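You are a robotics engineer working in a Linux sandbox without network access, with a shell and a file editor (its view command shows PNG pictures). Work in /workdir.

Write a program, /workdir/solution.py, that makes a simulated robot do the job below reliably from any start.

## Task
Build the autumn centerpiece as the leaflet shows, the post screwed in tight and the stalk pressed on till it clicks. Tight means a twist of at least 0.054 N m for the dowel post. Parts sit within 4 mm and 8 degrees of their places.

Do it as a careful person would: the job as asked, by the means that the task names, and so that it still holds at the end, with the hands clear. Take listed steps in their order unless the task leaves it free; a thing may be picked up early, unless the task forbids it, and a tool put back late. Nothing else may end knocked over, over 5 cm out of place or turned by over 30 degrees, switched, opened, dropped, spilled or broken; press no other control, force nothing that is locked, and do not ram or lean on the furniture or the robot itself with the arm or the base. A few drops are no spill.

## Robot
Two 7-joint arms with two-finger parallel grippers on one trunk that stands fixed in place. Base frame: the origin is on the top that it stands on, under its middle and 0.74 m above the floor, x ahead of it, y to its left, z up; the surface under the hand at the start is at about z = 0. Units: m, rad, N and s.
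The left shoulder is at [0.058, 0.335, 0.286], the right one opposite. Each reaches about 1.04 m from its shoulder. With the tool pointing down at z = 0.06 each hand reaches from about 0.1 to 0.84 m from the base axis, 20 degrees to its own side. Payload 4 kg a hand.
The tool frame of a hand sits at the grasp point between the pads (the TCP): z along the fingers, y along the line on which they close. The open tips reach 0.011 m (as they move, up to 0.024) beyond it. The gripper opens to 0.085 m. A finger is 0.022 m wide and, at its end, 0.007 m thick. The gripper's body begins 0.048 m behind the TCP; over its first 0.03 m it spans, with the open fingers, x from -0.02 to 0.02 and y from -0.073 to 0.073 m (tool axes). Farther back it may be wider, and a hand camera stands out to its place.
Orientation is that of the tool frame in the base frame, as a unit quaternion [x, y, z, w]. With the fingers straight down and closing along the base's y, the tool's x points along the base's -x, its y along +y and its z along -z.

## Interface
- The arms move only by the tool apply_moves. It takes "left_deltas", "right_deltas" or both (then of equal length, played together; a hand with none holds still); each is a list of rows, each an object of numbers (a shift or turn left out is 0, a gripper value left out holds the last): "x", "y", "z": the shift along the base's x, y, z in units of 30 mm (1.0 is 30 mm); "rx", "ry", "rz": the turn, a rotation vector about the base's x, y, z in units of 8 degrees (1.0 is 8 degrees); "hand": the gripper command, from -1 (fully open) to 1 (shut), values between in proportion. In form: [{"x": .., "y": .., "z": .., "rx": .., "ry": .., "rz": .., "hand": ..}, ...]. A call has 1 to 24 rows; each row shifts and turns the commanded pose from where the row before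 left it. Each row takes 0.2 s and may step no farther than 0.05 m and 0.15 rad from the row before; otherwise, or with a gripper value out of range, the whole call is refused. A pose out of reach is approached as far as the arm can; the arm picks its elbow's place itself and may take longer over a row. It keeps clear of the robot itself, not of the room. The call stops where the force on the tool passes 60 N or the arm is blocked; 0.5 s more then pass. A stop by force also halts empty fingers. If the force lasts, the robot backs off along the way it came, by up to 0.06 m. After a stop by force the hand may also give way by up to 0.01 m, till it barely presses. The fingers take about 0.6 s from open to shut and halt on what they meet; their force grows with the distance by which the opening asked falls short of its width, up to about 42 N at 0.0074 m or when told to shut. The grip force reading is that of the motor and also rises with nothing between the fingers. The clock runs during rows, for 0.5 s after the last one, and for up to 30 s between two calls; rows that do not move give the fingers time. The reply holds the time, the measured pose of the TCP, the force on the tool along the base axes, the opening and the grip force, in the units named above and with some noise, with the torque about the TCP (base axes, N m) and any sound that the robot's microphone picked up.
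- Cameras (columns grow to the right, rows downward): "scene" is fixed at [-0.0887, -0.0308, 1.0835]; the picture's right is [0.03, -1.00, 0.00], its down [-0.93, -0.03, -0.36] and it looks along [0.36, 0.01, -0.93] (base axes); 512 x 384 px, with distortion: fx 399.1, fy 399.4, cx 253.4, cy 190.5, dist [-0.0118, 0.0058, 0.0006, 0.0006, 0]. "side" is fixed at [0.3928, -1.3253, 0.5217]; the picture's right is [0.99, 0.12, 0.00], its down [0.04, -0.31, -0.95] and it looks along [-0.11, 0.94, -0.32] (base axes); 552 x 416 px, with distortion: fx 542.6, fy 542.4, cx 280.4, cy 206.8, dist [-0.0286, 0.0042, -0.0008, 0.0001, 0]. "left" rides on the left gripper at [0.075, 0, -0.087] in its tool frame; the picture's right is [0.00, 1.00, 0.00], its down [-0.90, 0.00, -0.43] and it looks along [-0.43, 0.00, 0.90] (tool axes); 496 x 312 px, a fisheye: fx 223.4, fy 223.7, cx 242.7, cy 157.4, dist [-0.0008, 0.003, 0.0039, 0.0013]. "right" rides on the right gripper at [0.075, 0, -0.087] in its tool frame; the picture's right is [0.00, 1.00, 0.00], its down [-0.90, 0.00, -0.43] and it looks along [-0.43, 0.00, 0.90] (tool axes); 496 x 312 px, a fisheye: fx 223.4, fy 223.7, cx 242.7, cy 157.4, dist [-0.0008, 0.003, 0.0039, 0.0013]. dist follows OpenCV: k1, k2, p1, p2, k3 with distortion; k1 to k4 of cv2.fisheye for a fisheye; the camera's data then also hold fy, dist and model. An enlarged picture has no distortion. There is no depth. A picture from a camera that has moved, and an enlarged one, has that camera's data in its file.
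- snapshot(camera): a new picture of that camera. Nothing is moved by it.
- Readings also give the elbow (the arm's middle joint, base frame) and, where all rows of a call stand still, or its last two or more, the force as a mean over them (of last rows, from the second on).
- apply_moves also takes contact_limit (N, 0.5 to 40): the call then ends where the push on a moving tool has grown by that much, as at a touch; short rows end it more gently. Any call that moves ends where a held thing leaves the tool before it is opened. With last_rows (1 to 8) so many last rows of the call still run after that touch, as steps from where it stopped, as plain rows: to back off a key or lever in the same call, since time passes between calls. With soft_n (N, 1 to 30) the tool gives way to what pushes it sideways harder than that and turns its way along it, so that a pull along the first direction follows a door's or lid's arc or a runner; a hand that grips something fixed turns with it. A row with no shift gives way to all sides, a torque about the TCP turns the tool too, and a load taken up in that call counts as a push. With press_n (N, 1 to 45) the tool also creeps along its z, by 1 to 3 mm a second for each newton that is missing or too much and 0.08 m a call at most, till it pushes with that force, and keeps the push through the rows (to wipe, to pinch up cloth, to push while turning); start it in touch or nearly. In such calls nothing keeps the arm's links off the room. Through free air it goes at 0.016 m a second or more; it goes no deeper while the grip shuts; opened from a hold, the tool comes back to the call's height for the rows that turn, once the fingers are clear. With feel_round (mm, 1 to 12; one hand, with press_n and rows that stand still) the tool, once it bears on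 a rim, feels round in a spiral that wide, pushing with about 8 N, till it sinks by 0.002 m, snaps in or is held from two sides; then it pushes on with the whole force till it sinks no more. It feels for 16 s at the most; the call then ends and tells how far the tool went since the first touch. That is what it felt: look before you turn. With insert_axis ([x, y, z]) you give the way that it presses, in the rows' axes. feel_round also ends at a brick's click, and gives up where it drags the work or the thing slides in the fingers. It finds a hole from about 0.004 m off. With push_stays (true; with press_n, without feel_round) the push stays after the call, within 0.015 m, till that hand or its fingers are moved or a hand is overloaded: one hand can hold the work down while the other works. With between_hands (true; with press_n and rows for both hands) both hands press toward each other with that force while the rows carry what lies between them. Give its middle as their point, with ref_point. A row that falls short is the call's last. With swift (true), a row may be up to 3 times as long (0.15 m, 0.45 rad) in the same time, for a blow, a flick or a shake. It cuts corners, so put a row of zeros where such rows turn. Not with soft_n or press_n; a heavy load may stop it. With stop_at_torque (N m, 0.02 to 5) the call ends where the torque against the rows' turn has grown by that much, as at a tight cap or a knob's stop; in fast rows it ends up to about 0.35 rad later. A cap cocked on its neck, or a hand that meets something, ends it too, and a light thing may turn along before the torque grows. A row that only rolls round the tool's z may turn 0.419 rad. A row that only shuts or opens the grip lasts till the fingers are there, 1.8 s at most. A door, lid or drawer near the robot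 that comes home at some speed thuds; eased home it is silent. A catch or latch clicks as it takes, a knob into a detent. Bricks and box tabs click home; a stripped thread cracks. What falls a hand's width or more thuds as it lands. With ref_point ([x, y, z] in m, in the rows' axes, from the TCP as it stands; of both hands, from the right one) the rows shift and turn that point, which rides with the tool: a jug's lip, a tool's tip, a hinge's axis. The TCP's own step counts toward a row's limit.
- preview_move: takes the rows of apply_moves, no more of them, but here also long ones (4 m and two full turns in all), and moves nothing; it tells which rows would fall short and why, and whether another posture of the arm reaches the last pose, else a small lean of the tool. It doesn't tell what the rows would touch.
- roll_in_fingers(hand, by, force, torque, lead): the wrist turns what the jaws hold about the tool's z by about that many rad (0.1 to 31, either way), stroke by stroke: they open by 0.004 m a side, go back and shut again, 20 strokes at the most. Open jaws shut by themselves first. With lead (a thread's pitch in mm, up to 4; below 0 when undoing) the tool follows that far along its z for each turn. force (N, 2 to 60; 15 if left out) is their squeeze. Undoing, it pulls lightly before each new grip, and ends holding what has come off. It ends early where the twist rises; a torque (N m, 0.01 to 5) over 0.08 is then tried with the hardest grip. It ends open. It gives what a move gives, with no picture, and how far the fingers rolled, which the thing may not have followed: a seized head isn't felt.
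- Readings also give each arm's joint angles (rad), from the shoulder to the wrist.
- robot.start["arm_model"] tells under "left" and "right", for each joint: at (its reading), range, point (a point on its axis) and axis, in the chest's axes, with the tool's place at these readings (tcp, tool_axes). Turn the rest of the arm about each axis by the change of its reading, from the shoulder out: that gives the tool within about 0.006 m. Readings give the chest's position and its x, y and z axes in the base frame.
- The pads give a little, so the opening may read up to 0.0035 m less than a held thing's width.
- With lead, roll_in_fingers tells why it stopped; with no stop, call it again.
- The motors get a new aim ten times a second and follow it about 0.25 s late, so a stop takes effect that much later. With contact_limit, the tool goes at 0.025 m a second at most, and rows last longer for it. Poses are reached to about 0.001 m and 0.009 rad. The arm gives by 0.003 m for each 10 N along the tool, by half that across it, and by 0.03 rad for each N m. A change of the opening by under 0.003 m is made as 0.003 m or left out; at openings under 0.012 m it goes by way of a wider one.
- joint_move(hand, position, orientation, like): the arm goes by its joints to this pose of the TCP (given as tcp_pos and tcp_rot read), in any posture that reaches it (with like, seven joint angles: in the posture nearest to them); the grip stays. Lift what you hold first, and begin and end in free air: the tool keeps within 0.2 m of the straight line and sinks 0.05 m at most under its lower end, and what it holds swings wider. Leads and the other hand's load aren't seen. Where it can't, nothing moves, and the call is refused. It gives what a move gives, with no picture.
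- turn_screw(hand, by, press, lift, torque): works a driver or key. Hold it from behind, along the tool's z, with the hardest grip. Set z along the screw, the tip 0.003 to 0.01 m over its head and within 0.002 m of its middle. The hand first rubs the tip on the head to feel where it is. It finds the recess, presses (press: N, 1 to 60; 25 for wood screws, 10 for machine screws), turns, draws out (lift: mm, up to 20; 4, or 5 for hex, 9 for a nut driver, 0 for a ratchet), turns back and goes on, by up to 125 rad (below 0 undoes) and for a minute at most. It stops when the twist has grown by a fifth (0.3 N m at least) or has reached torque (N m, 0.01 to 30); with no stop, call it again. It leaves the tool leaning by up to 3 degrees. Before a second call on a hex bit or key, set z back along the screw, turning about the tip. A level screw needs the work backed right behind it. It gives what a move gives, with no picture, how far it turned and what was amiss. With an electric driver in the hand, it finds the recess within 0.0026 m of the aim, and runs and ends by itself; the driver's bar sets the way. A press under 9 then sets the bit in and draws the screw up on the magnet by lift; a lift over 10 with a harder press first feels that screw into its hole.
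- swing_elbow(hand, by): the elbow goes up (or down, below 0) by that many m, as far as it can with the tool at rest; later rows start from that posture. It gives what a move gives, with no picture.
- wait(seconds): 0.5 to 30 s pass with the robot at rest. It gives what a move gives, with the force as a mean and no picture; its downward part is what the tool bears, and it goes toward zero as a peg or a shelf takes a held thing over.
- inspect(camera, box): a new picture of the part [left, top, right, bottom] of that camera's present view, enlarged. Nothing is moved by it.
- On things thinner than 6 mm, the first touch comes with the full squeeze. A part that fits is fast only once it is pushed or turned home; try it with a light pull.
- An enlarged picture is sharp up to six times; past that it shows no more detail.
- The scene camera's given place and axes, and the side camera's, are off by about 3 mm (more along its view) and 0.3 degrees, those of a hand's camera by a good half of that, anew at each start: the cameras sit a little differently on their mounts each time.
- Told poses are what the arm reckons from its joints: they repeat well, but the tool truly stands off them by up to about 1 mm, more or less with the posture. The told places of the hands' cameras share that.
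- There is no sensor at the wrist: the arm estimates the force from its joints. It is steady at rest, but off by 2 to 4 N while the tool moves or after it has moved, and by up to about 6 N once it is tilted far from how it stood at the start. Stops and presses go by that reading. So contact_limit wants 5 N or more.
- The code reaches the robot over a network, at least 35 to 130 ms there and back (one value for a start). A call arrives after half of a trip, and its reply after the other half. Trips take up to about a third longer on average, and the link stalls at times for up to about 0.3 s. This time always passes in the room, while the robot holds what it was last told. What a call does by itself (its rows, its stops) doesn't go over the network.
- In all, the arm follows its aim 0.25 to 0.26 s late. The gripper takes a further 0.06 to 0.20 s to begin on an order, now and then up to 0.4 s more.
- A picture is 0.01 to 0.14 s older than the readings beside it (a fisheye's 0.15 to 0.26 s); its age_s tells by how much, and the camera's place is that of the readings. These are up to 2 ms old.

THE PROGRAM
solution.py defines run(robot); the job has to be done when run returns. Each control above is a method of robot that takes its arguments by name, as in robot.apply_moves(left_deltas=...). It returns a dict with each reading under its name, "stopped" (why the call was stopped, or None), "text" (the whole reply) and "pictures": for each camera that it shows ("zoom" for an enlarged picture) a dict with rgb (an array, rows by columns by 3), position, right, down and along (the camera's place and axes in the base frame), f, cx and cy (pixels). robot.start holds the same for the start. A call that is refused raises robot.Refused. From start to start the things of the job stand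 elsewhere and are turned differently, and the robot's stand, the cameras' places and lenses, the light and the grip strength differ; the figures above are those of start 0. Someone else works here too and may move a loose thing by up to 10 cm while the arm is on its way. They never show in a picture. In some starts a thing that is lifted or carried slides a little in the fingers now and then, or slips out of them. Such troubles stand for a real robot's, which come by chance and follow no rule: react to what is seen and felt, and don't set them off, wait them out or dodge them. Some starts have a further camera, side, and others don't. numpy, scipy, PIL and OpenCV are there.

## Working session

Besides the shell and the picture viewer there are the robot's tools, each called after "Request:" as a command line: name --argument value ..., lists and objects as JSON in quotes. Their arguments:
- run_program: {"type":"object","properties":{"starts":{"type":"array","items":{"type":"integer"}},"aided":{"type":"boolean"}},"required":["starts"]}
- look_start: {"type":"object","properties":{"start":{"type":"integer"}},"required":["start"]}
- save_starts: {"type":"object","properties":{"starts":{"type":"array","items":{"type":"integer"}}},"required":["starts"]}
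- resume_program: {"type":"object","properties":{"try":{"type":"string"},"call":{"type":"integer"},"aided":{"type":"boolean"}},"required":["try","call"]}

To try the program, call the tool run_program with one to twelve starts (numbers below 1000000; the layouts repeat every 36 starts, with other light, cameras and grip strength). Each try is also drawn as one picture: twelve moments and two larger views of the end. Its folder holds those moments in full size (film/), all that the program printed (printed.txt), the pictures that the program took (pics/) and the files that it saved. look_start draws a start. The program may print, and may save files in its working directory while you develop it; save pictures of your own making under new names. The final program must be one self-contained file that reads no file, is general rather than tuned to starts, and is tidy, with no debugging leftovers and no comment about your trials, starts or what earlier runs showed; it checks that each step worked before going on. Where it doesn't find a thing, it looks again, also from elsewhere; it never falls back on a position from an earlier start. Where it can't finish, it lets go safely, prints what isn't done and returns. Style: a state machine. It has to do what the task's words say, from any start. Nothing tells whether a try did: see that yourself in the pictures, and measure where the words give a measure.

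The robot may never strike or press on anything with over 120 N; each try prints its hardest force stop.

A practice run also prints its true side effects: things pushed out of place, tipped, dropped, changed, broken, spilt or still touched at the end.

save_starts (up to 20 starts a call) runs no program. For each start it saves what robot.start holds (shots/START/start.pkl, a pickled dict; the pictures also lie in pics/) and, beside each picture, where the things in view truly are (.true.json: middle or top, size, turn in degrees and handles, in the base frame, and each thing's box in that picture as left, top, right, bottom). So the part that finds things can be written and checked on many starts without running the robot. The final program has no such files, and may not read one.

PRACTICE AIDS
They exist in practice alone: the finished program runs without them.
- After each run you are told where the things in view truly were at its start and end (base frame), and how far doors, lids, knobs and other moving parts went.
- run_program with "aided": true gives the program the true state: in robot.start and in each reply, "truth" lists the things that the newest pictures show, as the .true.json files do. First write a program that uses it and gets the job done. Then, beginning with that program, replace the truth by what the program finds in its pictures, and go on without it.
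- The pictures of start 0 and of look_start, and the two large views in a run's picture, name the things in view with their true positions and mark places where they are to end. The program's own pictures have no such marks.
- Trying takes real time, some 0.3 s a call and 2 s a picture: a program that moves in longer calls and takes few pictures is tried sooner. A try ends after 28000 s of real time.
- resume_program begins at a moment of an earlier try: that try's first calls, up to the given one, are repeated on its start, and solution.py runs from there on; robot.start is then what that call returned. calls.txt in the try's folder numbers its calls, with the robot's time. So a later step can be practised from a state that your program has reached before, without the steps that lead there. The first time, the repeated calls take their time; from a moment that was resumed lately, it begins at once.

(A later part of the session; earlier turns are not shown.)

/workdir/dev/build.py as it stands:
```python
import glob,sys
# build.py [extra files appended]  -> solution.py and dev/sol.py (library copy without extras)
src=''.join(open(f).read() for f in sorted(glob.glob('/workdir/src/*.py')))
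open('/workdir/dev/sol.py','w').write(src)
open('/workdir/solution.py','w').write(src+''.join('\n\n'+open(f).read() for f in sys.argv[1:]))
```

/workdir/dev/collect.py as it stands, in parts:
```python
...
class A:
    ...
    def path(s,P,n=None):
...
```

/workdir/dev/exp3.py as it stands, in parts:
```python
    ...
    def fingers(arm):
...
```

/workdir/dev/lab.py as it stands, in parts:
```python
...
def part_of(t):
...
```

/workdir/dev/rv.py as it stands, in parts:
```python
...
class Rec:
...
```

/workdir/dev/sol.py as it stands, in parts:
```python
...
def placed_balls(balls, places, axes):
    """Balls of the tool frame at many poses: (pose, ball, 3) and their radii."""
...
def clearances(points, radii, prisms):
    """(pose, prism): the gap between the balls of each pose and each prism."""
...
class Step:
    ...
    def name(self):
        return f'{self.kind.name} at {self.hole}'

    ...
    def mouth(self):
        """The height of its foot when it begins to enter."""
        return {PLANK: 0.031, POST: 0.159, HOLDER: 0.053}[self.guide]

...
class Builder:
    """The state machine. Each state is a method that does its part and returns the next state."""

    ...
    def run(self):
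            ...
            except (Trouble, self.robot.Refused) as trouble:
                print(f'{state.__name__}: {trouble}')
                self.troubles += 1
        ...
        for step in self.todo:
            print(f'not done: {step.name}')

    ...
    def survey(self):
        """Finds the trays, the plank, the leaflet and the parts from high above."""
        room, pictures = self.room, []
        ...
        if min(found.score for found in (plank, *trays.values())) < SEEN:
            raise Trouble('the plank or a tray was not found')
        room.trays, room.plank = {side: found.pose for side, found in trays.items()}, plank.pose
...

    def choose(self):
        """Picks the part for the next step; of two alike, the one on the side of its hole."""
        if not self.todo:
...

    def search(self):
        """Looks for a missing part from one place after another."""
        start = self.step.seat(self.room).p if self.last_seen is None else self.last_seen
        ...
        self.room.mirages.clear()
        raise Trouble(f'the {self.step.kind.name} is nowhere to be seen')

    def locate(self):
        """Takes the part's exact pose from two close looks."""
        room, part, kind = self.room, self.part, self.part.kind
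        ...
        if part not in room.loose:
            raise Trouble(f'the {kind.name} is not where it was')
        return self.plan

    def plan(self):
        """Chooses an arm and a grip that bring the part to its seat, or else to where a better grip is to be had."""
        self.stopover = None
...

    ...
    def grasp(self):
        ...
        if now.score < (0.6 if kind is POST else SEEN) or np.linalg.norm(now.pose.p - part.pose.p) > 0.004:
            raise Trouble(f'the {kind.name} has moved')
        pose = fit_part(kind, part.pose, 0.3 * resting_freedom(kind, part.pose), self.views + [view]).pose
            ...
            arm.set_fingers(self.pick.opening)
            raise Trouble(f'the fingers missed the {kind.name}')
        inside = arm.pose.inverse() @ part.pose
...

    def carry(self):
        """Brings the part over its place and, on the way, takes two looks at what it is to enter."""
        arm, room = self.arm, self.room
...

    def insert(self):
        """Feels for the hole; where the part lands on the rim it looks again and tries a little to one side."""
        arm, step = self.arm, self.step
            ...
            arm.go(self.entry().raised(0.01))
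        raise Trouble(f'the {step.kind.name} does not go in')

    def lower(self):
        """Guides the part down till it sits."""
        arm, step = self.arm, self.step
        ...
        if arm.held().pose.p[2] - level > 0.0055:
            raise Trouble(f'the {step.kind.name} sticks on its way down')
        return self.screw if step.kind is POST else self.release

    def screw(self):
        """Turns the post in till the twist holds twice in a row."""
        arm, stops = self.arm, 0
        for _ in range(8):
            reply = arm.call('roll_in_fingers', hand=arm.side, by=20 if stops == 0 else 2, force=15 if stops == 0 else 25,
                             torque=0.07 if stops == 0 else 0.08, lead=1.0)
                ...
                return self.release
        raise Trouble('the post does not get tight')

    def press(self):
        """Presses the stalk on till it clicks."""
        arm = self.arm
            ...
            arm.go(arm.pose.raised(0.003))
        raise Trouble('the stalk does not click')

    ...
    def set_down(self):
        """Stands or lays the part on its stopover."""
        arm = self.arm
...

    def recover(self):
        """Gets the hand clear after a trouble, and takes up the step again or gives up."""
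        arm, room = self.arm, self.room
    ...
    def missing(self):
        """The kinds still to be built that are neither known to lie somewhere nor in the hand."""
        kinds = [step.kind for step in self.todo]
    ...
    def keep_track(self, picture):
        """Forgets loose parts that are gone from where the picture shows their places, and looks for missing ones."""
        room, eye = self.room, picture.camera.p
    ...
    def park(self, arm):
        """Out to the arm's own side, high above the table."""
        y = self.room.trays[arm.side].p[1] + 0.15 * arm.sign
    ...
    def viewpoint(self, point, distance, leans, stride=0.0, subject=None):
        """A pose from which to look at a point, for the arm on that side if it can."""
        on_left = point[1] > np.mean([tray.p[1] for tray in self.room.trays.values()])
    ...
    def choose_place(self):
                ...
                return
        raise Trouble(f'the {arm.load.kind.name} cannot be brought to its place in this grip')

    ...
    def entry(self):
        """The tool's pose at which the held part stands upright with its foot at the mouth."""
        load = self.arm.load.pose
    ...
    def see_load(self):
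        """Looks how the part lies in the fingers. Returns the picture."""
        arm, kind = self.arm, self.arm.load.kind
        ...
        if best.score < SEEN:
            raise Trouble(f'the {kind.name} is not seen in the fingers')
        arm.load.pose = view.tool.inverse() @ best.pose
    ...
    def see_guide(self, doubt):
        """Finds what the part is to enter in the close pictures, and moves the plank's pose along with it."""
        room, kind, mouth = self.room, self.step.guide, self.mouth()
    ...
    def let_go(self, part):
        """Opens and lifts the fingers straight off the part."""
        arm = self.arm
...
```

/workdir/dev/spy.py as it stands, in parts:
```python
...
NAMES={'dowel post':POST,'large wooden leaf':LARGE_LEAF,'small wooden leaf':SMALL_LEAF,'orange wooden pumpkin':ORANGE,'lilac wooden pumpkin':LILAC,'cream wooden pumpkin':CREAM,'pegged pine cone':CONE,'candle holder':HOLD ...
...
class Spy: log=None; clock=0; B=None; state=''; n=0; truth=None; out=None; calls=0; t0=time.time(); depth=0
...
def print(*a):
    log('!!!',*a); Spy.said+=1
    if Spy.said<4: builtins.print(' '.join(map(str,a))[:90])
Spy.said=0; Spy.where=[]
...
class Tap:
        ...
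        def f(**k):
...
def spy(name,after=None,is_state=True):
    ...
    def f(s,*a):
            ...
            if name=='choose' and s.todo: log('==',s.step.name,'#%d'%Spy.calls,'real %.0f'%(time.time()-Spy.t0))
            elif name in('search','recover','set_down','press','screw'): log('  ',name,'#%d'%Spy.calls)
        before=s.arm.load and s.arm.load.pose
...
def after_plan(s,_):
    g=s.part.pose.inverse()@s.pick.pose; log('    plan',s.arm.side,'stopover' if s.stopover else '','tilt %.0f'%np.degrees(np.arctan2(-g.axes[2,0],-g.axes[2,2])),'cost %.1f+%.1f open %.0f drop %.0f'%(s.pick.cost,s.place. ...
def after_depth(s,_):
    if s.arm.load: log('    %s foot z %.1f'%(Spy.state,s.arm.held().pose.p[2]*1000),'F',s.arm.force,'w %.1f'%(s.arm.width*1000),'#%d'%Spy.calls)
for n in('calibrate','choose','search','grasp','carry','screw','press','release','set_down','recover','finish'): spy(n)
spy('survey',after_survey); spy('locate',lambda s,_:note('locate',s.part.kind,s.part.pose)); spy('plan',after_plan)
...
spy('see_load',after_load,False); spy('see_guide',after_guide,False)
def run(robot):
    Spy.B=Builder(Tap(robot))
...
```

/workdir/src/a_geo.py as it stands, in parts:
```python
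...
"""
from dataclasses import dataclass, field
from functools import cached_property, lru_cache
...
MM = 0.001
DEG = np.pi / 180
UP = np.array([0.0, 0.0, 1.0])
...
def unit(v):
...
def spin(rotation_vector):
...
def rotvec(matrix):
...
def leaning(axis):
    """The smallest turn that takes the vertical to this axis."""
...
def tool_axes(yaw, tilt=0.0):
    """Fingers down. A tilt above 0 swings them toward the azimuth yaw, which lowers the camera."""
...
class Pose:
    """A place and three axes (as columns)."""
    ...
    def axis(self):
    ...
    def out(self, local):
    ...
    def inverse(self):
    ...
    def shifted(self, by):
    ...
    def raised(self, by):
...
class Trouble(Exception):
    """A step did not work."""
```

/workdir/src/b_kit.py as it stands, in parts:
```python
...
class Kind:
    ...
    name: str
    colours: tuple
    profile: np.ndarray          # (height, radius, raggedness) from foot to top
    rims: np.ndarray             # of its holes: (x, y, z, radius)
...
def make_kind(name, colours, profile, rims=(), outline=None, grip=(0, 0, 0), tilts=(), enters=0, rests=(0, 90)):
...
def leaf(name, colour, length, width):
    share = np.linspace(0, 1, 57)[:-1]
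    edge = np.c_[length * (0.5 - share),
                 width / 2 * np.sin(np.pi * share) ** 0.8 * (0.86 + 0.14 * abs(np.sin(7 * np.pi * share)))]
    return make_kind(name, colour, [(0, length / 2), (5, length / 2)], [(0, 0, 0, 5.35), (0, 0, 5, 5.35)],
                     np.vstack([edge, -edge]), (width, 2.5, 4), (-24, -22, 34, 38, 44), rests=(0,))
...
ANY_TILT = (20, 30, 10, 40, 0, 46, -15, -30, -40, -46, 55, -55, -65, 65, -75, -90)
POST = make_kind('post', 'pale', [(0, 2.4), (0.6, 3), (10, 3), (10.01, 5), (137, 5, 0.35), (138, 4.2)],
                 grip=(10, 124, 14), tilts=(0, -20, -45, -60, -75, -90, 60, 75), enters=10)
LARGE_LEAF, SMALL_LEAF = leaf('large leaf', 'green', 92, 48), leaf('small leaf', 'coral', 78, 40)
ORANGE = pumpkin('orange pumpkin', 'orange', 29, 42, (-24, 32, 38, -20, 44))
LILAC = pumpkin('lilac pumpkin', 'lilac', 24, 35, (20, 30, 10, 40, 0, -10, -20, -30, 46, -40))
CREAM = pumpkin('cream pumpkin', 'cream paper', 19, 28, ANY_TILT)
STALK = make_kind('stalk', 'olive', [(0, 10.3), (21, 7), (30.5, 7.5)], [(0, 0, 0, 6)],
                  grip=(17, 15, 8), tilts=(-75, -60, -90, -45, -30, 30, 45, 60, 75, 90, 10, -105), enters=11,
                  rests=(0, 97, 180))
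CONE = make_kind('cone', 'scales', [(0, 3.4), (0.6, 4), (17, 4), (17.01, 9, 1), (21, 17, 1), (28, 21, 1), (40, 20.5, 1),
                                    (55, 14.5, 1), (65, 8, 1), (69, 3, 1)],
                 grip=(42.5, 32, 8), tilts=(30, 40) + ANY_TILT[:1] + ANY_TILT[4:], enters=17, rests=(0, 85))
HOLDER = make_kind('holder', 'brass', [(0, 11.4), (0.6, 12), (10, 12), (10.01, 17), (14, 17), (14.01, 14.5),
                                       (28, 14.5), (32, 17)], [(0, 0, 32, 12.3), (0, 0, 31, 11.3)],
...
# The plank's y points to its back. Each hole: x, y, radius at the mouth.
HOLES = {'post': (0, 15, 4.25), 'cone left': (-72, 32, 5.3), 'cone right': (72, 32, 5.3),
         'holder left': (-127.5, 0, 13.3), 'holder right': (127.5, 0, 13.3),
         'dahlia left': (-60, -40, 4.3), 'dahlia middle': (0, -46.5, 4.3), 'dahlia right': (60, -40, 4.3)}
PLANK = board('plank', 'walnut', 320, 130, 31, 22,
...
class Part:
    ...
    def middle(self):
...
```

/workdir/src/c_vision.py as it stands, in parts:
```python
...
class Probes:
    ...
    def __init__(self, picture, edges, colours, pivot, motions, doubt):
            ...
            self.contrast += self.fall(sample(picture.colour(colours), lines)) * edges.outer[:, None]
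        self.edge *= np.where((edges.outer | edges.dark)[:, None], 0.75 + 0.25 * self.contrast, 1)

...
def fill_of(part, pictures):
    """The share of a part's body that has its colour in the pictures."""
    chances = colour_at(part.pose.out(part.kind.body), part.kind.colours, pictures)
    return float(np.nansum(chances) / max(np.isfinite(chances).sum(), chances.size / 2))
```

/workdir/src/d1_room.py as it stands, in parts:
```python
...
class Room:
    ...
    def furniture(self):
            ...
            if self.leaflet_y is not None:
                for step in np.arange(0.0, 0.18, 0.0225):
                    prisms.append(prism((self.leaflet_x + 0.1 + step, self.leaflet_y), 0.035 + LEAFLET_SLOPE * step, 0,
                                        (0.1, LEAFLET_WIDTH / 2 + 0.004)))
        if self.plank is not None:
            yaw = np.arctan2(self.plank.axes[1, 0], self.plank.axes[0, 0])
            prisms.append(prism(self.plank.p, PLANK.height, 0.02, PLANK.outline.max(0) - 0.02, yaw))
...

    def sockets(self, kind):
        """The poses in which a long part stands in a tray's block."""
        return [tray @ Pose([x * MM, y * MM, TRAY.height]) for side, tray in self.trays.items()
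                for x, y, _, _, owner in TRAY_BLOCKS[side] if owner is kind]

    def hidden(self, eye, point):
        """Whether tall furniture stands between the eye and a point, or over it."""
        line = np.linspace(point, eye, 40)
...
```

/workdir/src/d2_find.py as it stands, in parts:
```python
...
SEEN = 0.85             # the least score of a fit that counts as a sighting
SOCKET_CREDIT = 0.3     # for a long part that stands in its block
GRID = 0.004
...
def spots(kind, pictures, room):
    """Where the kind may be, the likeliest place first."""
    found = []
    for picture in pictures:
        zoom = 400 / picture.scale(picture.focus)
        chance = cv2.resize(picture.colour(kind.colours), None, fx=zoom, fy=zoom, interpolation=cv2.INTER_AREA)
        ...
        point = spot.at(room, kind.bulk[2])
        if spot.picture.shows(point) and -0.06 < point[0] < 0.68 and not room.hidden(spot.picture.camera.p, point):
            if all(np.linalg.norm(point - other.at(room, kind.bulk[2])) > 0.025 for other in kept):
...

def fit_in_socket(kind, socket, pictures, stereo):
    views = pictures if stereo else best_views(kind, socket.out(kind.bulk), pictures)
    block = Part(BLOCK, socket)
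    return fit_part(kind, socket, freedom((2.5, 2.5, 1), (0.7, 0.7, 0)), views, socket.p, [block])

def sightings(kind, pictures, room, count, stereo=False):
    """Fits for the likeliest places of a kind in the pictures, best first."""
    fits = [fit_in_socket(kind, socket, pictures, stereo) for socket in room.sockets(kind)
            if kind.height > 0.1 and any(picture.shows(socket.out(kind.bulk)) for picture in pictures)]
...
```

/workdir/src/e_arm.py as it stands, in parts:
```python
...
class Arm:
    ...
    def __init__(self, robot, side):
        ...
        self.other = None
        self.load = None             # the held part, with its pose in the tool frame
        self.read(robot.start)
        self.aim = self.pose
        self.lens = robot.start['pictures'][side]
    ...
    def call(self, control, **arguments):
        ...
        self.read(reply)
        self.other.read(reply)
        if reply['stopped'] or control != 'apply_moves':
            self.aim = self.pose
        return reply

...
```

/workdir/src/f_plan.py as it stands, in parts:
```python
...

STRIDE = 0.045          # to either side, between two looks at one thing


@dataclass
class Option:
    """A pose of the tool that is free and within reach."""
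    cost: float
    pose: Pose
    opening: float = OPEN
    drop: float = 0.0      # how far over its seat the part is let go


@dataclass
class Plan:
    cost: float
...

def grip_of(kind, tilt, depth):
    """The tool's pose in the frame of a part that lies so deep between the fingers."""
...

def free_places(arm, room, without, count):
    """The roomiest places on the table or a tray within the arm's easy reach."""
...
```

```bash
cd /workdir && python3 - <<'EOF'
p='src/b_kit.py'; s=open(p).read()
s=s.replace('''    edge = np.c_[length * (0.5 - share),
                 width / 2 * np.sin(np.pi * share) ** 0.8 * (0.86 + 0.14 * abs(np.sin(7 * np.pi * share)))]
''','''    lobes = np.sin(np.pi * share) ** 0.78 * (0.845 + 0.155 * abs(np.sin(7 * np.pi * share)))
    edge = np.c_[(length + 1.6) * (0.5 - share), (width + 1.6) / 2 * lobes]
''')
s=s.replace("POST = make_kind('post', 'pale',","POST = make_kind('post', '',")
s=s.replace("grip=(10, 124, 14), tilts=(0, -20, -45, -60, -75, -90, 60, 75), enters=10)","grip=(10, 124, 14), tilts=(0,), enters=10)")
s=s.replace("grip=(17, 15, 8)","grip=(15, 15, 8)")
s=s.replace("    colours: tuple\n","    colours: tuple               # none where it looks like the table\n")
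open(p,'w').write(s)

p='src/c_vision.py'; s=open(p).read()
s=s.replace("self.edge *= np.where((edges.outer | edges.dark)[:, None], 0.75 + 0.25 * self.contrast, 1)","self.edge *= np.where((edges.outer & bool(colours) | edges.dark)[:, None], 0.75 + 0.25 * self.contrast, 1)")
s=s.replace('''    """The share of a part's body that has its colour in the pictures."""
''','''    """The share of a part's body that has its colour in the pictures."""
    if not part.kind.colours:
        return 0.5
''')
open(p,'w').write(s)

p='src/d1_room.py'; s=open(p).read()
old=s[s.index("                for step in np.arange(0.0, 0.18, 0.0225):"):s.index("        if self.plank is not None:\n            yaw")]
s=s.replace(old,'''                steps = np.array([0, 5, 12, 22, 35, 52, 72, 95, 120, 148, 178]) * MM
                prisms += [prism((self.leaflet_x + 0.1 + front, self.leaflet_y), 0.003 + LEAFLET_SLOPE * back, 0,
                                 (0.1, LEAFLET_WIDTH / 2 + 0.002)) for front, back in zip(steps, steps[1:])]
''')
old=s[s.index("    def sockets(self, kind):"):s.index("    def hidden(self")]
s=s.replace(old,'''    def sockets(self, kind):
        """The poses in which a long part stands in a tray's block, or the post loose in the plank."""
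        poses = [tray @ Pose([x * MM, y * MM, TRAY.height]) for side, tray in self.trays.items()
                 for x, y, _, _, owner in TRAY_BLOCKS[side] if owner is kind]
        return poses + [self.plank @ Pose(np.r_[HOLES['post'][:2], 24] * MM)] * (kind is POST)

''')
open(p,'w').write(s)

p='src/d2_find.py'; s=open(p).read()
s=s.replace('''    found = []
    for picture in pictures:
        zoom = 400''','''    found = []
    for picture in pictures if kind.colours else ():
        zoom = 400''')
s=s.replace('''        if spot.picture.shows(point) and -0.06 < point[0] < 0.68 and not room.hidden(spot.picture.camera.p, point):''',
'''        on_table = -0.06 < point[0] < 0.66 and abs(point[1]) < 0.75
        if on_table and spot.picture.shows(point) and not room.hidden(spot.picture.camera.p, point):''')
s=s.replace("    views = pictures if stereo else best_views(kind, socket.out(kind.bulk), pictures)\n","    views = [picture for picture in pictures if picture.shows(socket.out(kind.bulk))]\n")
s=s.replace("def fit_in_socket(kind, socket, pictures, stereo):","def fit_in_socket(kind, socket, pictures):")
s=s.replace("fit_in_socket(kind, socket, pictures, stereo) for","fit_in_socket(kind, socket, pictures) for")
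s=s.replace("freedom((2.5, 2.5, 1), (0.7, 0.7, 0)), views, socket.p, [block])","freedom((2.5, 2.5, 1), (1.2, 1.2, 0)), views, socket.p, [block])")
s=s.replace("SOCKET_CREDIT = 0.3 ","SOCKET_CREDIT = 0.15")
open(p,'w').write(s)

p='src/e_arm.py'; s=open(p).read()
s=s.replace('''        self.load = None             # the held part, with its pose in the tool frame
''','''        self.load = None             # the held part, with its pose in the tool frame
        self.clicks = 0
''')
s=s.replace('''        self.other.read(reply)
''','''        self.other.read(reply)
        self.clicks += any(line.startswith('heard') and ('snap' in line or 'click' in line)
                           for line in reply['text'].splitlines())
''')
open(p,'w').write(s)

p='src/f_plan.py'; s=open(p).read()
s=s.replace('''STRIDE = 0.045          # to either side, between two looks at one thing


@dataclass
class Option:''','''STRIDE = 0.045          # to either side, between two looks at one thing
ALL_TILTS = np.array([0, 20, -20, 45, -45, 60, -60, 75, -75, 90, -90, 105, -105, 120, -120, 135, -135]) * DEG


@dataclass(eq=False)
class Grip:
    price: float
    pose: Pose             # of the tool in the part's frame
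    width: float           # between the pads
    span: float            # that the fingers have to pass


@dataclass
class Option:''')
s=s.replace('''    drop: float = 0.0      # how far over its seat the part is let go
''','''    drop: float = 0.0      # how far over its seat the part is let go
    grip: Grip = None
''')
old=s[s.index("def grip_of(kind, tilt, depth):"):s.index("def free_places(")]
s=s.replace(old,'''def grips_of(kind, awkward=False):
    """The grips on a kind, cheapest first. Awkward ones hold it at any tilt, off its middle or by its ends."""
    span = kind.width if kind.flat else 2 * kind.radius
    holds = [(0.3 * rank, tool_axes(0.0, tilt), kind.width, span) for rank, tilt in enumerate(kind.tilts)]
    if awkward:
        holds += [(5.0, tool_axes(0.0, tilt), kind.width, span) for tilt in ALL_TILTS if tilt not in kind.tilts]
    if awkward and not kind.flat and kind.height < 0.045:
        holds.append((5.0, spin([np.pi / 2, 0, 0]), kind.height, kind.height + 0.002))
    grips = []
    for price, axes, width, span in holds:
        for depth in {kind.grip_depth, min(kind.grip_depth, 0.004), 0.0015}:
            for slide in (0.0, 0.008, -0.008) if awkward else (0.0,):
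                place = kind.grip_at * UP + axes @ [slide, 0, depth - fingertip(width)]
                cost = price + 3 * (1 - depth / kind.grip_depth) + 400 * abs(slide)
                grips.append(Grip(cost, Pose(place, axes), width, span))
    return sorted(grips, key=lambda grip: grip.price)


def tool_poses(kind, pose, grip):
    """Places and axes of the tool for a grip on a part, all round it."""
    frames = pose.axes @ turns_of(kind)
    return pose.p + frames @ grip.pose.p, frames @ grip.pose.axes


def pick_options(arm, room, part, grips):
    """For each grip that can be had on a part, a few ways to take it."""
    prisms = nearby(room.obstacles(without=part), part.middle)
    for grip in grips:
        places, axes = tool_poses(part.kind, part.pose, grip)
        able = (abs(axes[:, 2, 1]) < 0.27) & (axes[:, 2, 2] < -0.5)
        places, axes, options = places[able], axes[able], []
        for spare, price in ((0.005, 1.5), (0.009, 0.5), (0.016, 0.0)):
            if len(places):
                opening = min(grip.span + spare, OPEN)
                balls = np.vstack([hand_balls(opening), hand_balls(grip.width, tips_only=True)])
                costs = crowding(arm, room, balls, places, axes, prisms) + grip.price + price + 4 * abs(axes[:, 2, 1])
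                options += options_of(costs, places, axes, opening=opening, grip=grip)
                places, axes = places[np.isfinite(costs)], axes[np.isfinite(costs)]
        if options:
            yield distinct(options, 4)


def place_options(arm, room, kind, grip, seat, without=None):
    places, axes = tool_poses(kind, seat, grip)
    opening = min(grip.span + 0.008, OPEN)
    balls = np.vstack([hand_balls(grip.width), hand_balls(opening)])
    prisms = nearby(room.obstacles(without), seat.p)
    options = []
    for drop in (0.0, 0.004, 0.008, 0.012) if kind.enters == 0 else (0.0,):
        costs = crowding(arm, room, balls, places + drop * UP, axes, prisms) + 150 * drop
        options += options_of(costs, places + drop * UP, axes, opening=opening, drop=drop)
    return options


def plans(arm, room, part, seat, ways_to_pick):
    """Ways to take a part to a seat in one grip, best first."""
    found = []
    for picks in ways_to_pick:
        for place in distinct(place_options(arm, room, part.kind, picks[0].grip, seat, part), 4):
            for pick in picks:
                twists = [arm.posture(option.pose.p, option.pose.axes)[2] for option in (pick, place)]
                found.append(Plan(pick.cost + place.cost + 0.03 * abs(twists[0] - twists[1]), pick, place))
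        if len(found) > 12 and min(plan.cost for plan in found) < picks[0].grip.price + 1:
            break
    return sorted(found, key=lambda plan: plan.cost)


''')
open(p,'w').write(s)
EOF
cat > src/g_job.py <<'EOF'


# ---------------------------------------------------------------- the job

@dataclass
class Step:
    kind: Kind
    hole: str
    foot: float     # the height of its foot when it sits
    guide: Kind     # what it goes into or onto

    @property
    def name(self):
        return f'{self.kind.name} at {self.hole}'

    @property
    def mouth(self):
        """The height of its foot when it begins to enter."""
        return {PLANK: 0.031, POST: 0.159, HOLDER: 0.053}[self.guide]

    def seat(self, room):
        return room.plank @ Pose([HOLES[self.hole][0] * MM, HOLES[self.hole][1] * MM, self.foot])


STEPS = [Step(kind, hole, foot * MM, guide) for kind, hole, foot, guide in (
    (POST, 'post', 21, PLANK), (LARGE_LEAF, 'post', 31, POST), (ORANGE, 'post', 36, POST),
    (SMALL_LEAF, 'post', 78, POST), (LILAC, 'post', 83, POST), (CREAM, 'post', 118, POST), (STALK, 'post', 146, POST),
    (CONE, 'cone left', 14, PLANK), (CONE, 'cone right', 14, PLANK),
    (HOLDER, 'holder left', 21, PLANK), (HOLDER, 'holder right', 21, PLANK),
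    (YELLOW, 'dahlia middle', 15, PLANK), (RED, 'dahlia left', 15, PLANK), (PINK, 'dahlia right', 15, PLANK),
    (CANDLE, 'holder left', 35, HOLDER), (CANDLE, 'holder right', 35, HOLDER))]
TRIES = 10                       # troubles that one step may run into
NUDGES = np.array([(0, 0), (0, 0), (1.6, 0), (-1.6, 0), (0, 1.6), (0, -1.6), (3.2, 0), (-3.2, 0)]) * MM


class Builder:
    """The state machine. Each state is a method that does its part and returns the next state."""

    def __init__(self, robot):
        self.robot, self.room = robot, Room()
        self.left, self.right = Arm(robot, 'left'), Arm(robot, 'right')
        self.left.other, self.right.other = self.right, self.left
        self.arm = self.right
        self.todo, self.troubles = list(STEPS), 0
        self.part = None             # the loose part that is next
        self.last_seen = None        # the point from which it went missing
        self.views = []              # close pictures of it, later of where it is to go
        self.pick = self.place = None
        self.stopover = None         # where it is to be set down first, if anywhere

    def run(self):
        state = self.calibrate
        while state is not None and self.troubles < 2 * TRIES:
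            try:
                state = state()
            except (Trouble, self.robot.Refused) as trouble:
                print(f'{state.__name__}: {trouble}')
                self.troubles += 1
                state = self.recover
        for step in self.todo:
            print(f'not done: {step.name}')

    @property
    def step(self):
        return self.todo[0]

    @property
    def seat(self):
        return self.stopover or self.step.seat(self.room)

    # ------------------------------------------------------------ states that find things

    def calibrate(self):
        for arm in (self.left, self.right):
            arm.calibrate()
        return self.survey

    def survey(self):
        """Finds the trays, the plank, the leaflet and the parts from high above."""
        room, pictures = self.room, []
        for arm, y in ((self.right, -0.33), (self.left, 0.03), (self.left, 0.24), (self.right, -0.12)):
            pictures += self.look_down(arm, y)
        for arm, beyond, covered in ((self.left, 0.09, 0.34), (self.right, -0.17, 0.38)):
            y = find_tray(arm.side, pictures).pose.p[1] + beyond
            if abs(y) > covered:
                pictures += self.look_down(arm, y)
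        trays, plank = {side: find_tray(side, pictures) for side in ('left', 'right')}, find_plank(pictures)
        if min(found.score for found in (plank, *trays.values())) < SEEN:
            raise Trouble('the plank or a tray was not found')
        room.trays, room.plank = {side: found.pose for side, found in trays.items()}, plank.pose
        room.leaflet_y = find_leaflet(room, pictures)
        take_stock(self.missing(), pictures, room)
        self.park(self.left)
        return self.choose

    def choose(self):
        """Picks the part for the next step; of two alike, the one on the side of its hole."""
        if not self.todo:
            return self.finish
        self.stopover = None
        candidates = [part for part in self.room.loose if part.kind is self.step.kind]
        if not candidates:
            return self.search
        if self.part not in candidates:
            sides = [step.seat(self.room).p[1] for step in self.todo if step.kind is self.step.kind]
            self.part = max(candidates, key=lambda part: (sides[0] - np.mean(sides)) * part.middle[1])
        return self.locate

    def search(self):
        """Looks for a missing part from one place after another."""
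        start = self.seat.p if self.last_seen is None else self.last_seen
        points = [np.array([x, y, 0.02]) for x in (0.1, 0.3, 0.5) for y in np.arange(-0.65, 0.5, 0.22)]
        for point in sorted([np.r_[start[:2], 0.02]] + points, key=lambda point: np.linalg.norm((point - start)[:2])):
            viewpoint = self.viewpoint(point, 0.36, np.roll([0, 15, 30], -self.troubles) * DEG)
            if viewpoint is not None:
                self.arm.travel(viewpoint, self.room, OPEN)
                self.keep_track(self.arm.look(point, 0.25))
                if any(part.kind is self.step.kind for part in self.room.loose):
                    return self.choose
        self.room.mirages.clear()
        raise Trouble(f'the {self.step.kind.name} is nowhere to be seen')

    def locate(self):
        """Takes the part's exact pose from two close looks."""
        room, part, kind = self.room, self.part, self.part.kind
        point = part.pose.out(kind.bulk)
        self.views = self.look_twice(part)
        fits = [found for found in sightings(kind, self.views, room, 2, stereo=True)
                if np.linalg.norm(found.pose.out(kind.bulk) - point) < 0.04
                and all(fill_of(Part(kind, found.pose), [view]) > 0.3 for view in self.views)]
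        if fits:
            part.pose = fits[0].pose
        else:
            room.loose.remove(part)
            room.mirages.append(part)
            self.last_seen = point
        self.keep_track(self.arm.look(point, 0.2))
        if part not in room.loose:
            raise Trouble(f'the {kind.name} is not where it was')
        return self.plan

    def plan(self):
        """Chooses an arm and a grip that bring the part to its seat, or else to where a better grip is to be had."""
        room, part, seat = self.room, self.part, self.seat
        arms, good = (self.arm, self.arm.other), grips_of(part.kind)
        for arm in arms:
            if self.adopt(arm, plans(arm, room, part, seat, pick_options(arm, room, part, good)), 12):
                return self.grasp
        picks = {arm: list(pick_options(arm, room, part, grips_of(part.kind, awkward=True))) for arm in arms}
        for limit in (18, np.inf):
            for arm in arms:
                direct = [ways for ways in picks[arm] if ways[0].grip.width == part.kind.width]
                if self.adopt(arm, plans(arm, room, part, seat, direct), limit):
                    return self.grasp
            for arm in arms:
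                for stopover in stopovers(arm, room, part):
                    ways = [way for way in plans(arm, room, part, stopover, picks[arm][:12]) if way.cost < 2 * limit]
                    rested = Part(part.kind, stopover)
                    onward = (plans(hand, room, rested, seat, pick_options(hand, room, rested, good)) for hand in arms)
                    if ways and (limit == np.inf or any(more and more[0].cost < 12 for more in onward)):
                        if self.adopt(arm, ways, np.inf):
                            self.stopover = stopover
                            return self.grasp
        raise Trouble(f'no grip on the {part.kind.name} was found')

    # ------------------------------------------------------------ states that move parts

    def grasp(self):
        arm, part, kind, pick = self.arm, self.part, self.part.kind, self.pick.pose
        away = unit(UP - pick.axes[:, 1] * pick.axes[2, 1])
        height = max(prism[-1] for prism in part_prisms(part)) - pick.out(hand_balls(OPEN)[:, :3])[:, 2].min()
        arm.travel(pick.shifted(max(height + 0.015, 0.03) * away), self.room, self.pick.opening)
        view = arm.look(part.middle, kind.size + 0.012)
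        now = fit_part(kind, part.pose, freedom((3, 3, 0.7)), [view])
        if now.score < SEEN - 0.1 or np.linalg.norm(now.pose.p - part.pose.p) > 0.004:
            raise Trouble(f'the {kind.name} has moved')
        pose = fit_part(kind, part.pose, 0.3 * resting_freedom(kind, part.pose), self.views + [view]).pose
        pick, part.pose = pick.shifted(pose.out(kind.grip_at * UP) - part.pose.out(kind.grip_at * UP)), pose
        arm.go(pick.shifted(0.014 * away), contact_limit=TOUCH)
        arm.go(pick.shifted(pick.p + 0.014 * away - arm.pose.p), contact_limit=TOUCH)
        arm.set_fingers(0)
        if not self.holds_it():
            arm.set_fingers(self.pick.opening)
            raise Trouble(f'the fingers missed the {kind.name}')
        inside = arm.pose.inverse() @ part.pose
        arm.load = Part(kind, inside.shifted([0, -inside.out(kind.grip_at * UP)[1], 0]))
        self.room.loose.remove(part)
        arm.go(arm.aim.raised(0.035), 0.01)
        self.see_load()
        return self.carry

    def carry(self):
        """Brings the part over its place and, on the way, takes two looks at what it is to enter."""
        arm, room = self.arm, self.room
        self.choose_place()
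        if self.stopover is not None:
            arm.travel(arm.clear_of(room, self.place.pose.raised(0.02)), room)
            self.see_load()
            return self.set_down
        self.views = []
        for side in (1, -1):
            for peek in peeks(arm, room, self.entry().raised(0.02), self.mouth(), side)[:9:2]:
                if arm.reaches(arm.route_from_here(peek, room)):
                    arm.travel(peek, room)
                    self.views.append(arm.look(self.mouth(), 0.07))
                    break
        self.see_guide(4)
        self.see_load()
        self.choose_place()
        arm.travel(arm.clear_of(room, self.entry().raised(0.014), 0.003), room)
        arm.go(self.entry().raised(0.014), contact_limit=TOUCH)
        return self.insert

    def insert(self):
        """Feels for the hole; where the part lands on the rim it looks again and tries a little to one side."""
        arm, step = self.arm, self.step
        arm.clicks = 0
        for along, across in NUDGES:
            self.views.append(self.see_load())
            self.see_guide(1.5)
            entry = self.entry()
            sideways = unit(entry.axes[:, 1] * [1, 1, 0])
            entry = arm.dock(entry.shifted(across * sideways + along * np.cross(UP, sideways)), 0.004, arm.load.pose.p)
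            self.push(entry.raised(-0.009), 0.003, PUSH)
            if step.mouth - arm.held().pose.p[2] > 0.0035:
                return self.press if step.kind is STALK else self.lower
            arm.go(self.entry().raised(0.01))
        raise Trouble(f'the {step.kind.name} does not go in')

    def lower(self):
        """Guides the part down till it sits."""
        arm, step = self.arm, self.step
        level = step.foot + self.place.drop
        beyond = 0.005 if step.kind.enters else 0.0
        self.push(arm.aim.raised(level - beyond - arm.held().pose.p[2]), 0.005, PUSH)
        if arm.held().pose.p[2] - level > 0.0055:
            raise Trouble(f'the {step.kind.name} sticks on its way down')
        if step.kind is not POST:
            return self.release
        return self.screw if arm.pose.axis[2] < -np.cos(3 * DEG) else self.leave

    def screw(self):
        """Turns the post in till the twist holds twice in a row."""
        arm, stops = self.arm, 0
        for _ in range(8):
            by, force, torque = (2, 25, 0.08) if stops else (20, 15, 0.07)
            reply = arm.call('roll_in_fingers', hand=arm.side, by=by, force=force, torque=torque, lead=1.0)
            stops = stops + 1 if 'twist' in (reply['stopped'] or '') else 0
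            if stops == 2:
                return self.release
        raise Trouble('the post does not get tight')

    def press(self):
        """Presses the stalk on till it clicks."""
        arm = self.arm
        for force in (22, 30, 38):
            if not arm.clicks:
                self.push(arm.aim.raised(self.step.foot - 0.012 - arm.held().pose.p[2]), 0.002, force)
        if not arm.clicks:
            raise Trouble('the stalk does not click')
        return self.release

    def release(self):
        self.let_go(Part(self.step.kind, self.seat))
        return self.check

    def check(self):
        """Looks whether the part sits where it should; in doubt, twice more from better places."""
        room, kind = self.room, self.step.kind
        part = Part(kind, self.seat)
        room.built.append(part)
        try:
            found = self.see_seated(part, [self.arm.look(part.middle, kind.size + 0.015)], 1)
            if not sits(found, part):
                views = self.look_twice(part)
                fits = [self.see_seated(part, views, doubt) for doubt in (1, 4)]
                found = fits[fits[1].support > fits[0].support + 0.1]
        finally:
            room.built.remove(part)
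        if not sits(found, part):
            self.last_seen = part.middle
            room.loose += [Part(kind, found.pose)] * (found.score > SEEN)
            raise Trouble(f'the {kind.name} does not sit')
        room.built.append(part)
        self.todo.pop(0)
        self.troubles, self.last_seen = 0, None
        return self.choose

    def set_down(self):
        """Stands or lays the part on its stopover."""
        self.choose_place()
        self.push(self.place.pose.raised(-0.006 if self.place.drop == 0 else 0.0), 0.004, TOUCH)
        return self.leave

    def leave(self):
        """Lets go of the part where it rests, to take it anew."""
        self.part = self.arm.held()
        self.let_go(self.part)
        self.room.loose.append(self.part)
        return self.choose if self.troubles <= TRIES else self.finish

    def recover(self):
        """Gets the hand clear after a trouble, and takes up the step again or gives up."""
        arm, room = self.arm, self.room
        arm.call('wait', seconds=1.0)
        lost = arm.load is not None and not self.holds_it()
        if lost:
            self.last_seen, arm.load = arm.held().middle, None
        arm.slide(arm.clear_of(room, arm.pose), 0.015)
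        if room.plank is None:
            return self.survey if self.troubles <= TRIES else None
        if self.troubles > TRIES:
            self.stopover = arm.load and self.resting_place()
            return self.finish if arm.load is None else self.carry
        if lost and self.stopover is None and np.linalg.norm((self.last_seen - self.seat.p)[:2]) < 0.01:
            return self.check if self.step.kind not in (POST, STALK) else self.choose
        return self.choose if arm.load is None else self.carry

    def finish(self):
        for arm in (self.arm, self.arm.other):
            self.park(arm)

    # ------------------------------------------------------------ what the states share

    def missing(self):
        """The kinds still to be built that are neither known to lie somewhere nor in the hand."""
        kinds = [step.kind for step in self.todo]
        for part in self.room.loose + [self.arm.load] * (self.arm.load is not None):
            if part.kind in kinds:
                kinds.remove(part.kind)
        return kinds

    def keep_track(self, picture):
        """Forgets loose parts that are gone from where the picture shows their places, and looks for missing ones."""
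        room, eye = self.room, picture.camera.p
        for part in list(room.loose):
            body = part.pose.out(part.kind.body)
            covered = any(other.covers(eye, body).any() for other in room.loose + room.built if other is not part)
            if picture.shows(body).all() and not covered and not room.hidden(eye, part.middle):
                if fill_of(part, [picture]) < 0.15:
                    room.loose.remove(part)
        take_stock(self.missing(), [picture], room)

    def look_down(self, arm, y):
        axes = tool_axes(arm.sign * 90 * DEG, -9 * DEG)
        x = 0.31 - 0.03 * (self.troubles % 3)
        arm.travel(Pose([x, y, 0.47] - axes @ arm.mount.p, axes), self.room)
        return arm.look_wide()

    def look_twice(self, part):
        """Two close pictures of a part from a stride apart; none if no arm gets there."""
        point, views = part.pose.out(part.kind.bulk), []
        viewpoint = self.viewpoint(point, 0.18 + part.kind.size, np.array([30, 15, 42, 0]) * DEG, STRIDE, part)
        for side in (1, -1) if viewpoint else ():
            self.arm.travel(viewpoint.shifted(side * STRIDE * viewpoint.axes[:, 1]), self.room, OPEN)
            views.append(self.arm.look(point, part.kind.size + 0.018))
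        return views

    def park(self, arm):
        """Out to the arm's own side, high above the table."""
        y = self.room.trays[arm.side].p[1] + 0.15 * arm.sign
        pose = Pose([0.33, y, 0.27], tool_axes(arm.sign * 90 * DEG))
        if np.linalg.norm(arm.pose.p - pose.p) > 0.01:
            arm.travel(pose, self.room)

    def use(self, arm):
        if arm is not self.arm:
            self.park(self.arm)
            self.arm = arm

    def viewpoint(self, point, distance, leans, stride=0.0, subject=None):
        """A pose from which to look at a point, for the arm on that side if it can."""
        on_left = point[1] > np.mean([tray.p[1] for tray in self.room.trays.values()])
        for arm in (self.left, self.right) if on_left else (self.right, self.left):
            for pose in viewpoints(arm, self.room, point, distance, leans, stride, subject):
                self.use(arm)
                first, second = (pose.shifted(side * stride * pose.axes[:, 1]) for side in (1, -1))
                if arm.reaches(arm.route_from_here(first, self.room) + [second]):
                    return pose
        return None

    def adopt(self, arm, ways, limit):
        """Takes the best plan within a cost that the arm can follow, if there is one."""
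        ways = [way for way in ways if way.cost < limit]
        for way in ways[:3] + ways[3::4][:8]:
            self.use(arm)
            there = arm.route_from_here(way.pick.pose, self.room)
            onward = arm.route(way.pick.pose, way.place.pose, self.room, arm.balls())
            if arm.reaches(there) and arm.reaches(there + onward):
                self.pick, self.place = way.pick, way.place
                return True
        return False

    def places_for(self, seat):
        """The ways to hold the hand at a seat, for the way that the part now lies in it."""
        grip = replace(self.pick.grip, pose=self.arm.load.pose.inverse())
        return place_options(self.arm, self.room, self.arm.load.kind, grip, seat)

    def choose_place(self):
        arm, former = self.arm, self.place.pose
        options = self.places_for(self.seat)
        options.sort(key=lambda option: option.cost + 3 * np.linalg.norm(rotvec(option.pose.axes @ former.axes.T)))
        for option in options[:3] + options[3::5][:6]:
            if arm.reaches(arm.route_from_here(option.pose, self.room)):
                self.place = option
                return
        self.stopover = self.resting_place()
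        raise Trouble(f'the {arm.load.kind.name} cannot be brought to its place in this grip')

    def resting_place(self):
        poses = [pose for pose in stopovers(self.arm, self.room, self.arm.held()) if self.places_for(pose)]
        if not poses:
            raise Trouble(f'there is no place to set the {self.arm.load.kind.name} down')
        return poses[0] if self.stopover is None else poses[self.troubles % len(poses)]

    def mouth(self):
        return np.r_[self.seat.p[:2], self.step.mouth]

    def entry(self):
        """The tool's pose at which the held part stands upright with its foot at the mouth."""
        load = self.arm.load.pose
        axes = leaning(self.place.pose.axes @ load.axis).T @ self.place.pose.axes
        return Pose(self.mouth() - axes @ load.p, axes)

    def holds_it(self):
        return abs(self.arm.width - self.pick.grip.width) < 0.0065

    def push(self, target, step, force):
        """Moves the held part toward a target till it gets there or meets that force."""
        reply = self.arm.slide(target, step, contact_limit=force)
        if not self.holds_it() or 'left the tool' in (reply['stopped'] or ''):
            raise Trouble(f'the {self.arm.load.kind.name} has slipped')

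    def blockers(self, subject):
        return [part for part in self.room.built + [Part(PLANK, self.room.plank)] if part.kind is not subject.kind]

    def see_load(self):
        """Looks how the part lies in the fingers. Returns the picture."""
        arm, kind = self.arm, self.arm.load.kind
        view = arm.look(arm.held().middle, kind.size + 0.02)
        guess, pivot = view.tool @ arm.load.pose, view.tool.out([0, 0, fingertip(arm.width) - kind.grip_depth])
        best = None
        for scale in (1, 4, 10):
            motions = np.c_[freedom((0.8 * scale, 0.5, 0.8 * scale), axes=view.tool.axes),
                            freedom(turn=np.multiply((1.5, 1.5, 1.5 * kind.flat), scale), axes=guess.axes)]
            found = fit_part(kind, guess, motions, [view], pivot, effort=1.5)
            if best is None or found.support > best.support + 0.06:
                best = found
        if best.support < 0.5:
            raise Trouble(f'the {kind.name} is not seen in the fingers')
        arm.load.pose = view.tool.inverse() @ best.pose
        return view

    def see_guide(self, doubt):
        """Finds what the part is to enter in the close pictures, and moves the plank's pose along with it."""
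        room, kind, mouth = self.room, self.step.guide, self.mouth()
        guides = [part for part in room.built + [Part(PLANK, room.plank)] if part.kind is kind]
        guide = min(guides, key=lambda part: np.linalg.norm(part.middle - mouth))
        motions = freedom((doubt, doubt, 0.8), (0, 0, 0.25 * doubt * kind.flat))
        views = self.views[:2] + self.views[2:][-1:]
        found = fit_part(kind, guide.pose, motions, views, mouth, self.blockers(guide), 1.5)
        if found.support < 0.5:
            raise Trouble(f'the {kind.name} is not where it was')
        moved = found.pose @ guide.pose.inverse() @ room.plank
        room.move_plank(Pose([*moved.p[:2], 0], moved.axes))

    def see_seated(self, part, views, doubt):
        motions = doubt * freedom((1.2, 1.2, 2), (1.5, 1.5, 2 * part.kind.flat))
        return fit_part(part.kind, part.pose, motions, views, blockers=self.blockers(part))

    def let_go(self, part):
        """Opens and lifts the fingers straight off the part."""
        arm = self.arm
        arm.set_fingers(max(self.place.opening, min(arm.width + 0.008, OPEN)))
        arm.load = None
        lowest = arm.pose.out(hand_balls(OPEN)[:, :3])[:, 2].min()
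        top = max([prism[-1] for prism in part_prisms(part)] + [self.step.mouth * (self.stopover is None)])
        arm.go(arm.aim.raised(max(top + 0.015 - lowest, 0.03)), 0.015)


def sits(found, part):
    """Whether a fit shows a part on its seat."""
    off = found.pose.out(part.kind.bulk) - part.pose.out(part.kind.bulk)
    turn = np.linalg.norm(rotvec(found.pose.axes @ part.pose.axes.T))
    return found.score > SEEN and np.linalg.norm(off[:2]) < 0.005 and abs(off[2]) < 0.004 and turn < 7 * DEG


def run(robot):
    Builder(robot).run()
EOF
sed -i 's/from dataclasses import dataclass, field/from dataclasses import dataclass, field, replace/' src/a_geo.py
python3 - <<'EOF'
p='/workdir/dev/spy.py'; s=open(p).read()
s=s.replace("'screw','press','release','set_down','recover','finish'): spy(n)","'screw','press','release','set_down','leave','recover'): spy(n)")
s=s.replace("elif name in('search','recover','set_down','press','screw')","elif name in('search','recover','set_down','leave','press','screw')")
s=s.replace("def run(robot):","""TRIES=4
_finish=Builder.finish
def finish(s):
    if not s.todo or s.todo[0].kind is POST: return _finish(s)
    print('SKIP',s.step.name); s.todo.pop(0); s.troubles=0; s.last_seen=None; return s.choose
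Builder.finish=finish
def run(robot):""")
s=s.replace("'cost %.1f+%.1f open %.0f drop %.0f'%(s.pick.cost,","'price %.1f w %.0f'%(s.pick.grip.price,s.pick.grip.width*1000),'cost %.1f+%.1f open %.0f drop %.0f'%(s.pick.cost,")
s=s.replace("if Spy.said<4: builtins.print(' '.join(map(str,a))[:90])","if a[0]=='SKIP': builtins.print(*a)")
open(p,'w').write(s)
EOF
python3 dev/build.py dev/spy.py && cat > /tmp/a.py <<'EOF'
import sys; sys.path.insert(0,'/workdir/dev')
from rv import *
from types import SimpleNamespace as NS
st=pickle.load(open('/workdir/shots/3/start.pkl','rb')); rob=NS(start=st)
Q=Rec('017_start3'); room=Q.room(77); f=[f for f in Q.fits if f['kind']=='stalk' and f['tag']=='locate'][0]
part=Part(STALK,Pose(*f['pose'])); room.loose=[part]+[part_of(t) for t in Q.pics[77]['truth'] if NAMES.get(t['name']) in (CONE,HOLDER,CANDLE,RED,YELLOW,PINK)]
arm=Arm(rob,'right'); t=time.time()
picks=list(pick_options(arm,room,part,grips_of(STALK,True))); print(len(picks),time.time()-t)
for p in picks[:8]: print(p[0].cost,p[0].grip.price,p[0].grip.width,p[0].pose.axis,p[0].pose.p)
for so in stopovers(arm,room,part)[:8]:
    w=plans(arm,room,part,so,picks[:12]); print(so.p,len(w),w and w[0].cost,time.time()-t)
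EOF
python3 /tmp/a.py
```

```text
0 0.919654369354248
[0.18 0.06 0.  ] 0 [] 0.9258921146392822
[0.28 0.06 0.  ] 0 [] 0.9262919425964355
[0.26 0.18 0.01] 0 [] 0.9263839721679688
[0.17 0.06 0.01] 0 [] 0.9264514446258545
[0.17 0.05 0.01] 0 [] 0.9265084266662598
[0.19 0.05 0.01] 0 [] 0.9265635013580322
[0.19 0.06 0.01] 0 [] 0.9266159534454346
[0.19 0.07 0.01] 0 [] 0.9266693592071533
```

```bash
cd /workdir && cat >> /tmp/a.py <<'EOF'
print('stalk foot',part.pose.p*1000,'top',part.pose.out([0,0,0.0305])*1000,'tray',room.trays['right'].p, room.leaflet_x, room.leaflet_y-LEAFLET_WIDTH/2)
prisms=nearby(room.obstacles(without=part),part.middle); res=[]
for g in grips_of(STALK,True):
    places,axes=tool_poses(STALK,part.pose,g); able=(abs(axes[:,2,1])<0.27)&(axes[:,2,2]<-0.5)
    if not able.any(): continue
    places,axes=places[able],axes[able]
    pts,rad=placed_balls(np.vstack([hand_balls(g.span+0.005),hand_balls(g.width,tips_only=True)]),places,axes); gaps=clearances(pts,rad,prisms)
    for i in range(len(places)): res.append((gaps[i].min(),g.price,g.width,axes[i,:,2],prisms[gaps[i].argmin()],arm.strain(places[i],axes[i])))
for w in (0.015,0.0305):
    for r in sorted([r for r in res if abs(r[2]-w)<1e-4],key=lambda r:-r[0])[:4]: print('%.1f'%(r[0]*1000),r[1:4],r[4]*1000,r[5])
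EOF
python3 /tmp/a.py | tail -9
```

```text
stalk foot [ 527.27 -321.48    8.25] top [ 503.75 -302.16    6.39] tray [ 0.35 -0.38  0.  ] 0.5180235780939124 -0.30749999999999944
-6.9 (np.float64(5.9375), np.float64(0.015), array([ 0.53, -0.23, -0.82])) [623.02 -96.     0.   100.   213.5    0.    20.04] 0.09737278963195344
-6.9 (np.float64(7.7375), np.float64(0.015), array([ 0.53, -0.23, -0.82])) [623.02 -96.     0.   100.   213.5    0.    20.04] 0.30462543033955364
-6.9 (np.float64(4.5375), np.float64(0.015), array([ 0.53, -0.23, -0.82])) [623.02 -96.     0.   100.   213.5    0.    20.04] 0.24207296876365195
-6.9 (np.float64(2.7375), np.float64(0.015), array([ 0.53, -0.23, -0.82])) [623.02 -96.     0.   100.   213.5    0.    20.04] 0.11224755269142621
-0.6 (np.float64(7.4375), np.float64(0.0305), array([ 0.16,  0.1 , -0.98])) [ 349.67 -379.81   -1.37  130.    100.     10.      9.  ] 0.18720545485968826
-0.8 (np.float64(7.4375), np.float64(0.0305), array([ 0.08,  0.  , -1.  ])) [ 349.67 -379.81   -1.37  130.    100.     10.      9.  ] 0.048143174498801886
-1.3 (np.float64(10.6375), np.float64(0.0305), array([-0.09, -0.2 , -0.98])) [640.02 -96.     0.   100.   213.5    0.    52.7 ] 0.24493320620937098
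-1.4 (np.float64(6.5), np.float64(0.0305), array([ 0.08,  0.  , -1.  ])) [ 349.67 -379.81   -1.37  130.    100.     10.      9.  ] 0.05111088372902974
```

```bash
cd /workdir && python3 - <<'EOF'
p='src/f_plan.py'; s=open(p).read()
s=s.replace('''        for depth in {kind.grip_depth, min(kind.grip_depth, 0.004), 0.0015}:
            for slide in (0.0, 0.008, -0.008) if awkward else (0.0,):
''','''        for depth in {kind.grip_depth, min(kind.grip_depth, 0.004), 0.0015, -0.002 if awkward else 0.0015}:
            for slide in (0.0, 0.006, -0.006, 0.011, -0.011) if awkward else (0.0,):
''')
s=s.replace("cost = price + 3 * (1 - depth / kind.grip_depth) + 400 * abs(slide)","cost = price + 3 * (1 - depth / kind.grip_depth) + 4 * (depth < 0) + 400 * abs(slide)")
open(p,'w').write(s)
EOF
python3 dev/build.py dev/spy.py; python3 /tmp/a.py | head -20
```

```text
1 2.929349184036255
22.58013365781609 17.15 0.0305 [-0.09 -0.2  -0.98] [ 0.51 -0.32  0.03]
[0.18 0.06 0.  ] 0 [] 2.994940996170044
[0.28 0.06 0.  ] 0 [] 3.053101062774658
[0.26 0.18 0.01] 0 [] 3.1088449954986572
[0.17 0.06 0.01] 1 23.035080767048356 3.1389472484588623
[0.17 0.05 0.01] 1 23.053450360762476 3.209111213684082
[0.19 0.05 0.01] 1 23.095042094573945 3.2697746753692627
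[0.19 0.06 0.01] 0 [] 3.2793095111846924
[0.19 0.07 0.01] 1 23.029853315226237 3.331615924835205
stalk foot [ 527.27 -321.48    8.25] top [ 503.75 -302.16    6.39] tray [ 0.35 -0.38  0.  ] 0.5180235780939124 -0.30749999999999944
-4.1 (np.float64(9.85), np.float64(0.015), array([ 0.53, -0.23, -0.82])) [623.02 -96.     0.   100.   213.5    0.    20.04] 0.2553251292150478
-4.1 (np.float64(14.25), np.float64(0.015), array([ 0.53, -0.23, -0.82])) [623.02 -96.     0.   100.   213.5    0.    20.04] 0.3522704171285063
-4.1 (np.float64(8.05), np.float64(0.015), array([ 0.53, -0.23, -0.82])) [623.02 -96.     0.   100.   213.5    0.    20.04] 0.12110827746431709
-4.1 (np.float64(12.45), np.float64(0.015), array([ 0.53, -0.23, -0.82])) [623.02 -96.     0.   100.   213.5    0.    20.04] 0.09926921300796518
1.7 (np.float64(17.15), np.float64(0.0305), array([-0.09, -0.2 , -0.98])) [ 349.67 -379.81   -1.37  130.    100.     10.      9.  ] 0.23726954462160685
0.3 (np.float64(15.15), np.float64(0.0305), array([-0. , -0.1, -1. ])) [ 349.67 -379.81   -1.37  130.    100.     10.      9.  ] 0.09482542108775578
0.3 (np.float64(17.15), np.float64(0.0305), array([-0. , -0.1, -1. ])) [ 349.67 -379.81   -1.37  130.    100.     10.      9.  ] 0.0909057305297212
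-0.2 (np.float64(15.15), np.float64(0.0305), array([ 0.24,  0.2 , -0.95])) [623.02 -96.     0.   100.   213.5    0.    20.04] 0.2613466009734174
```

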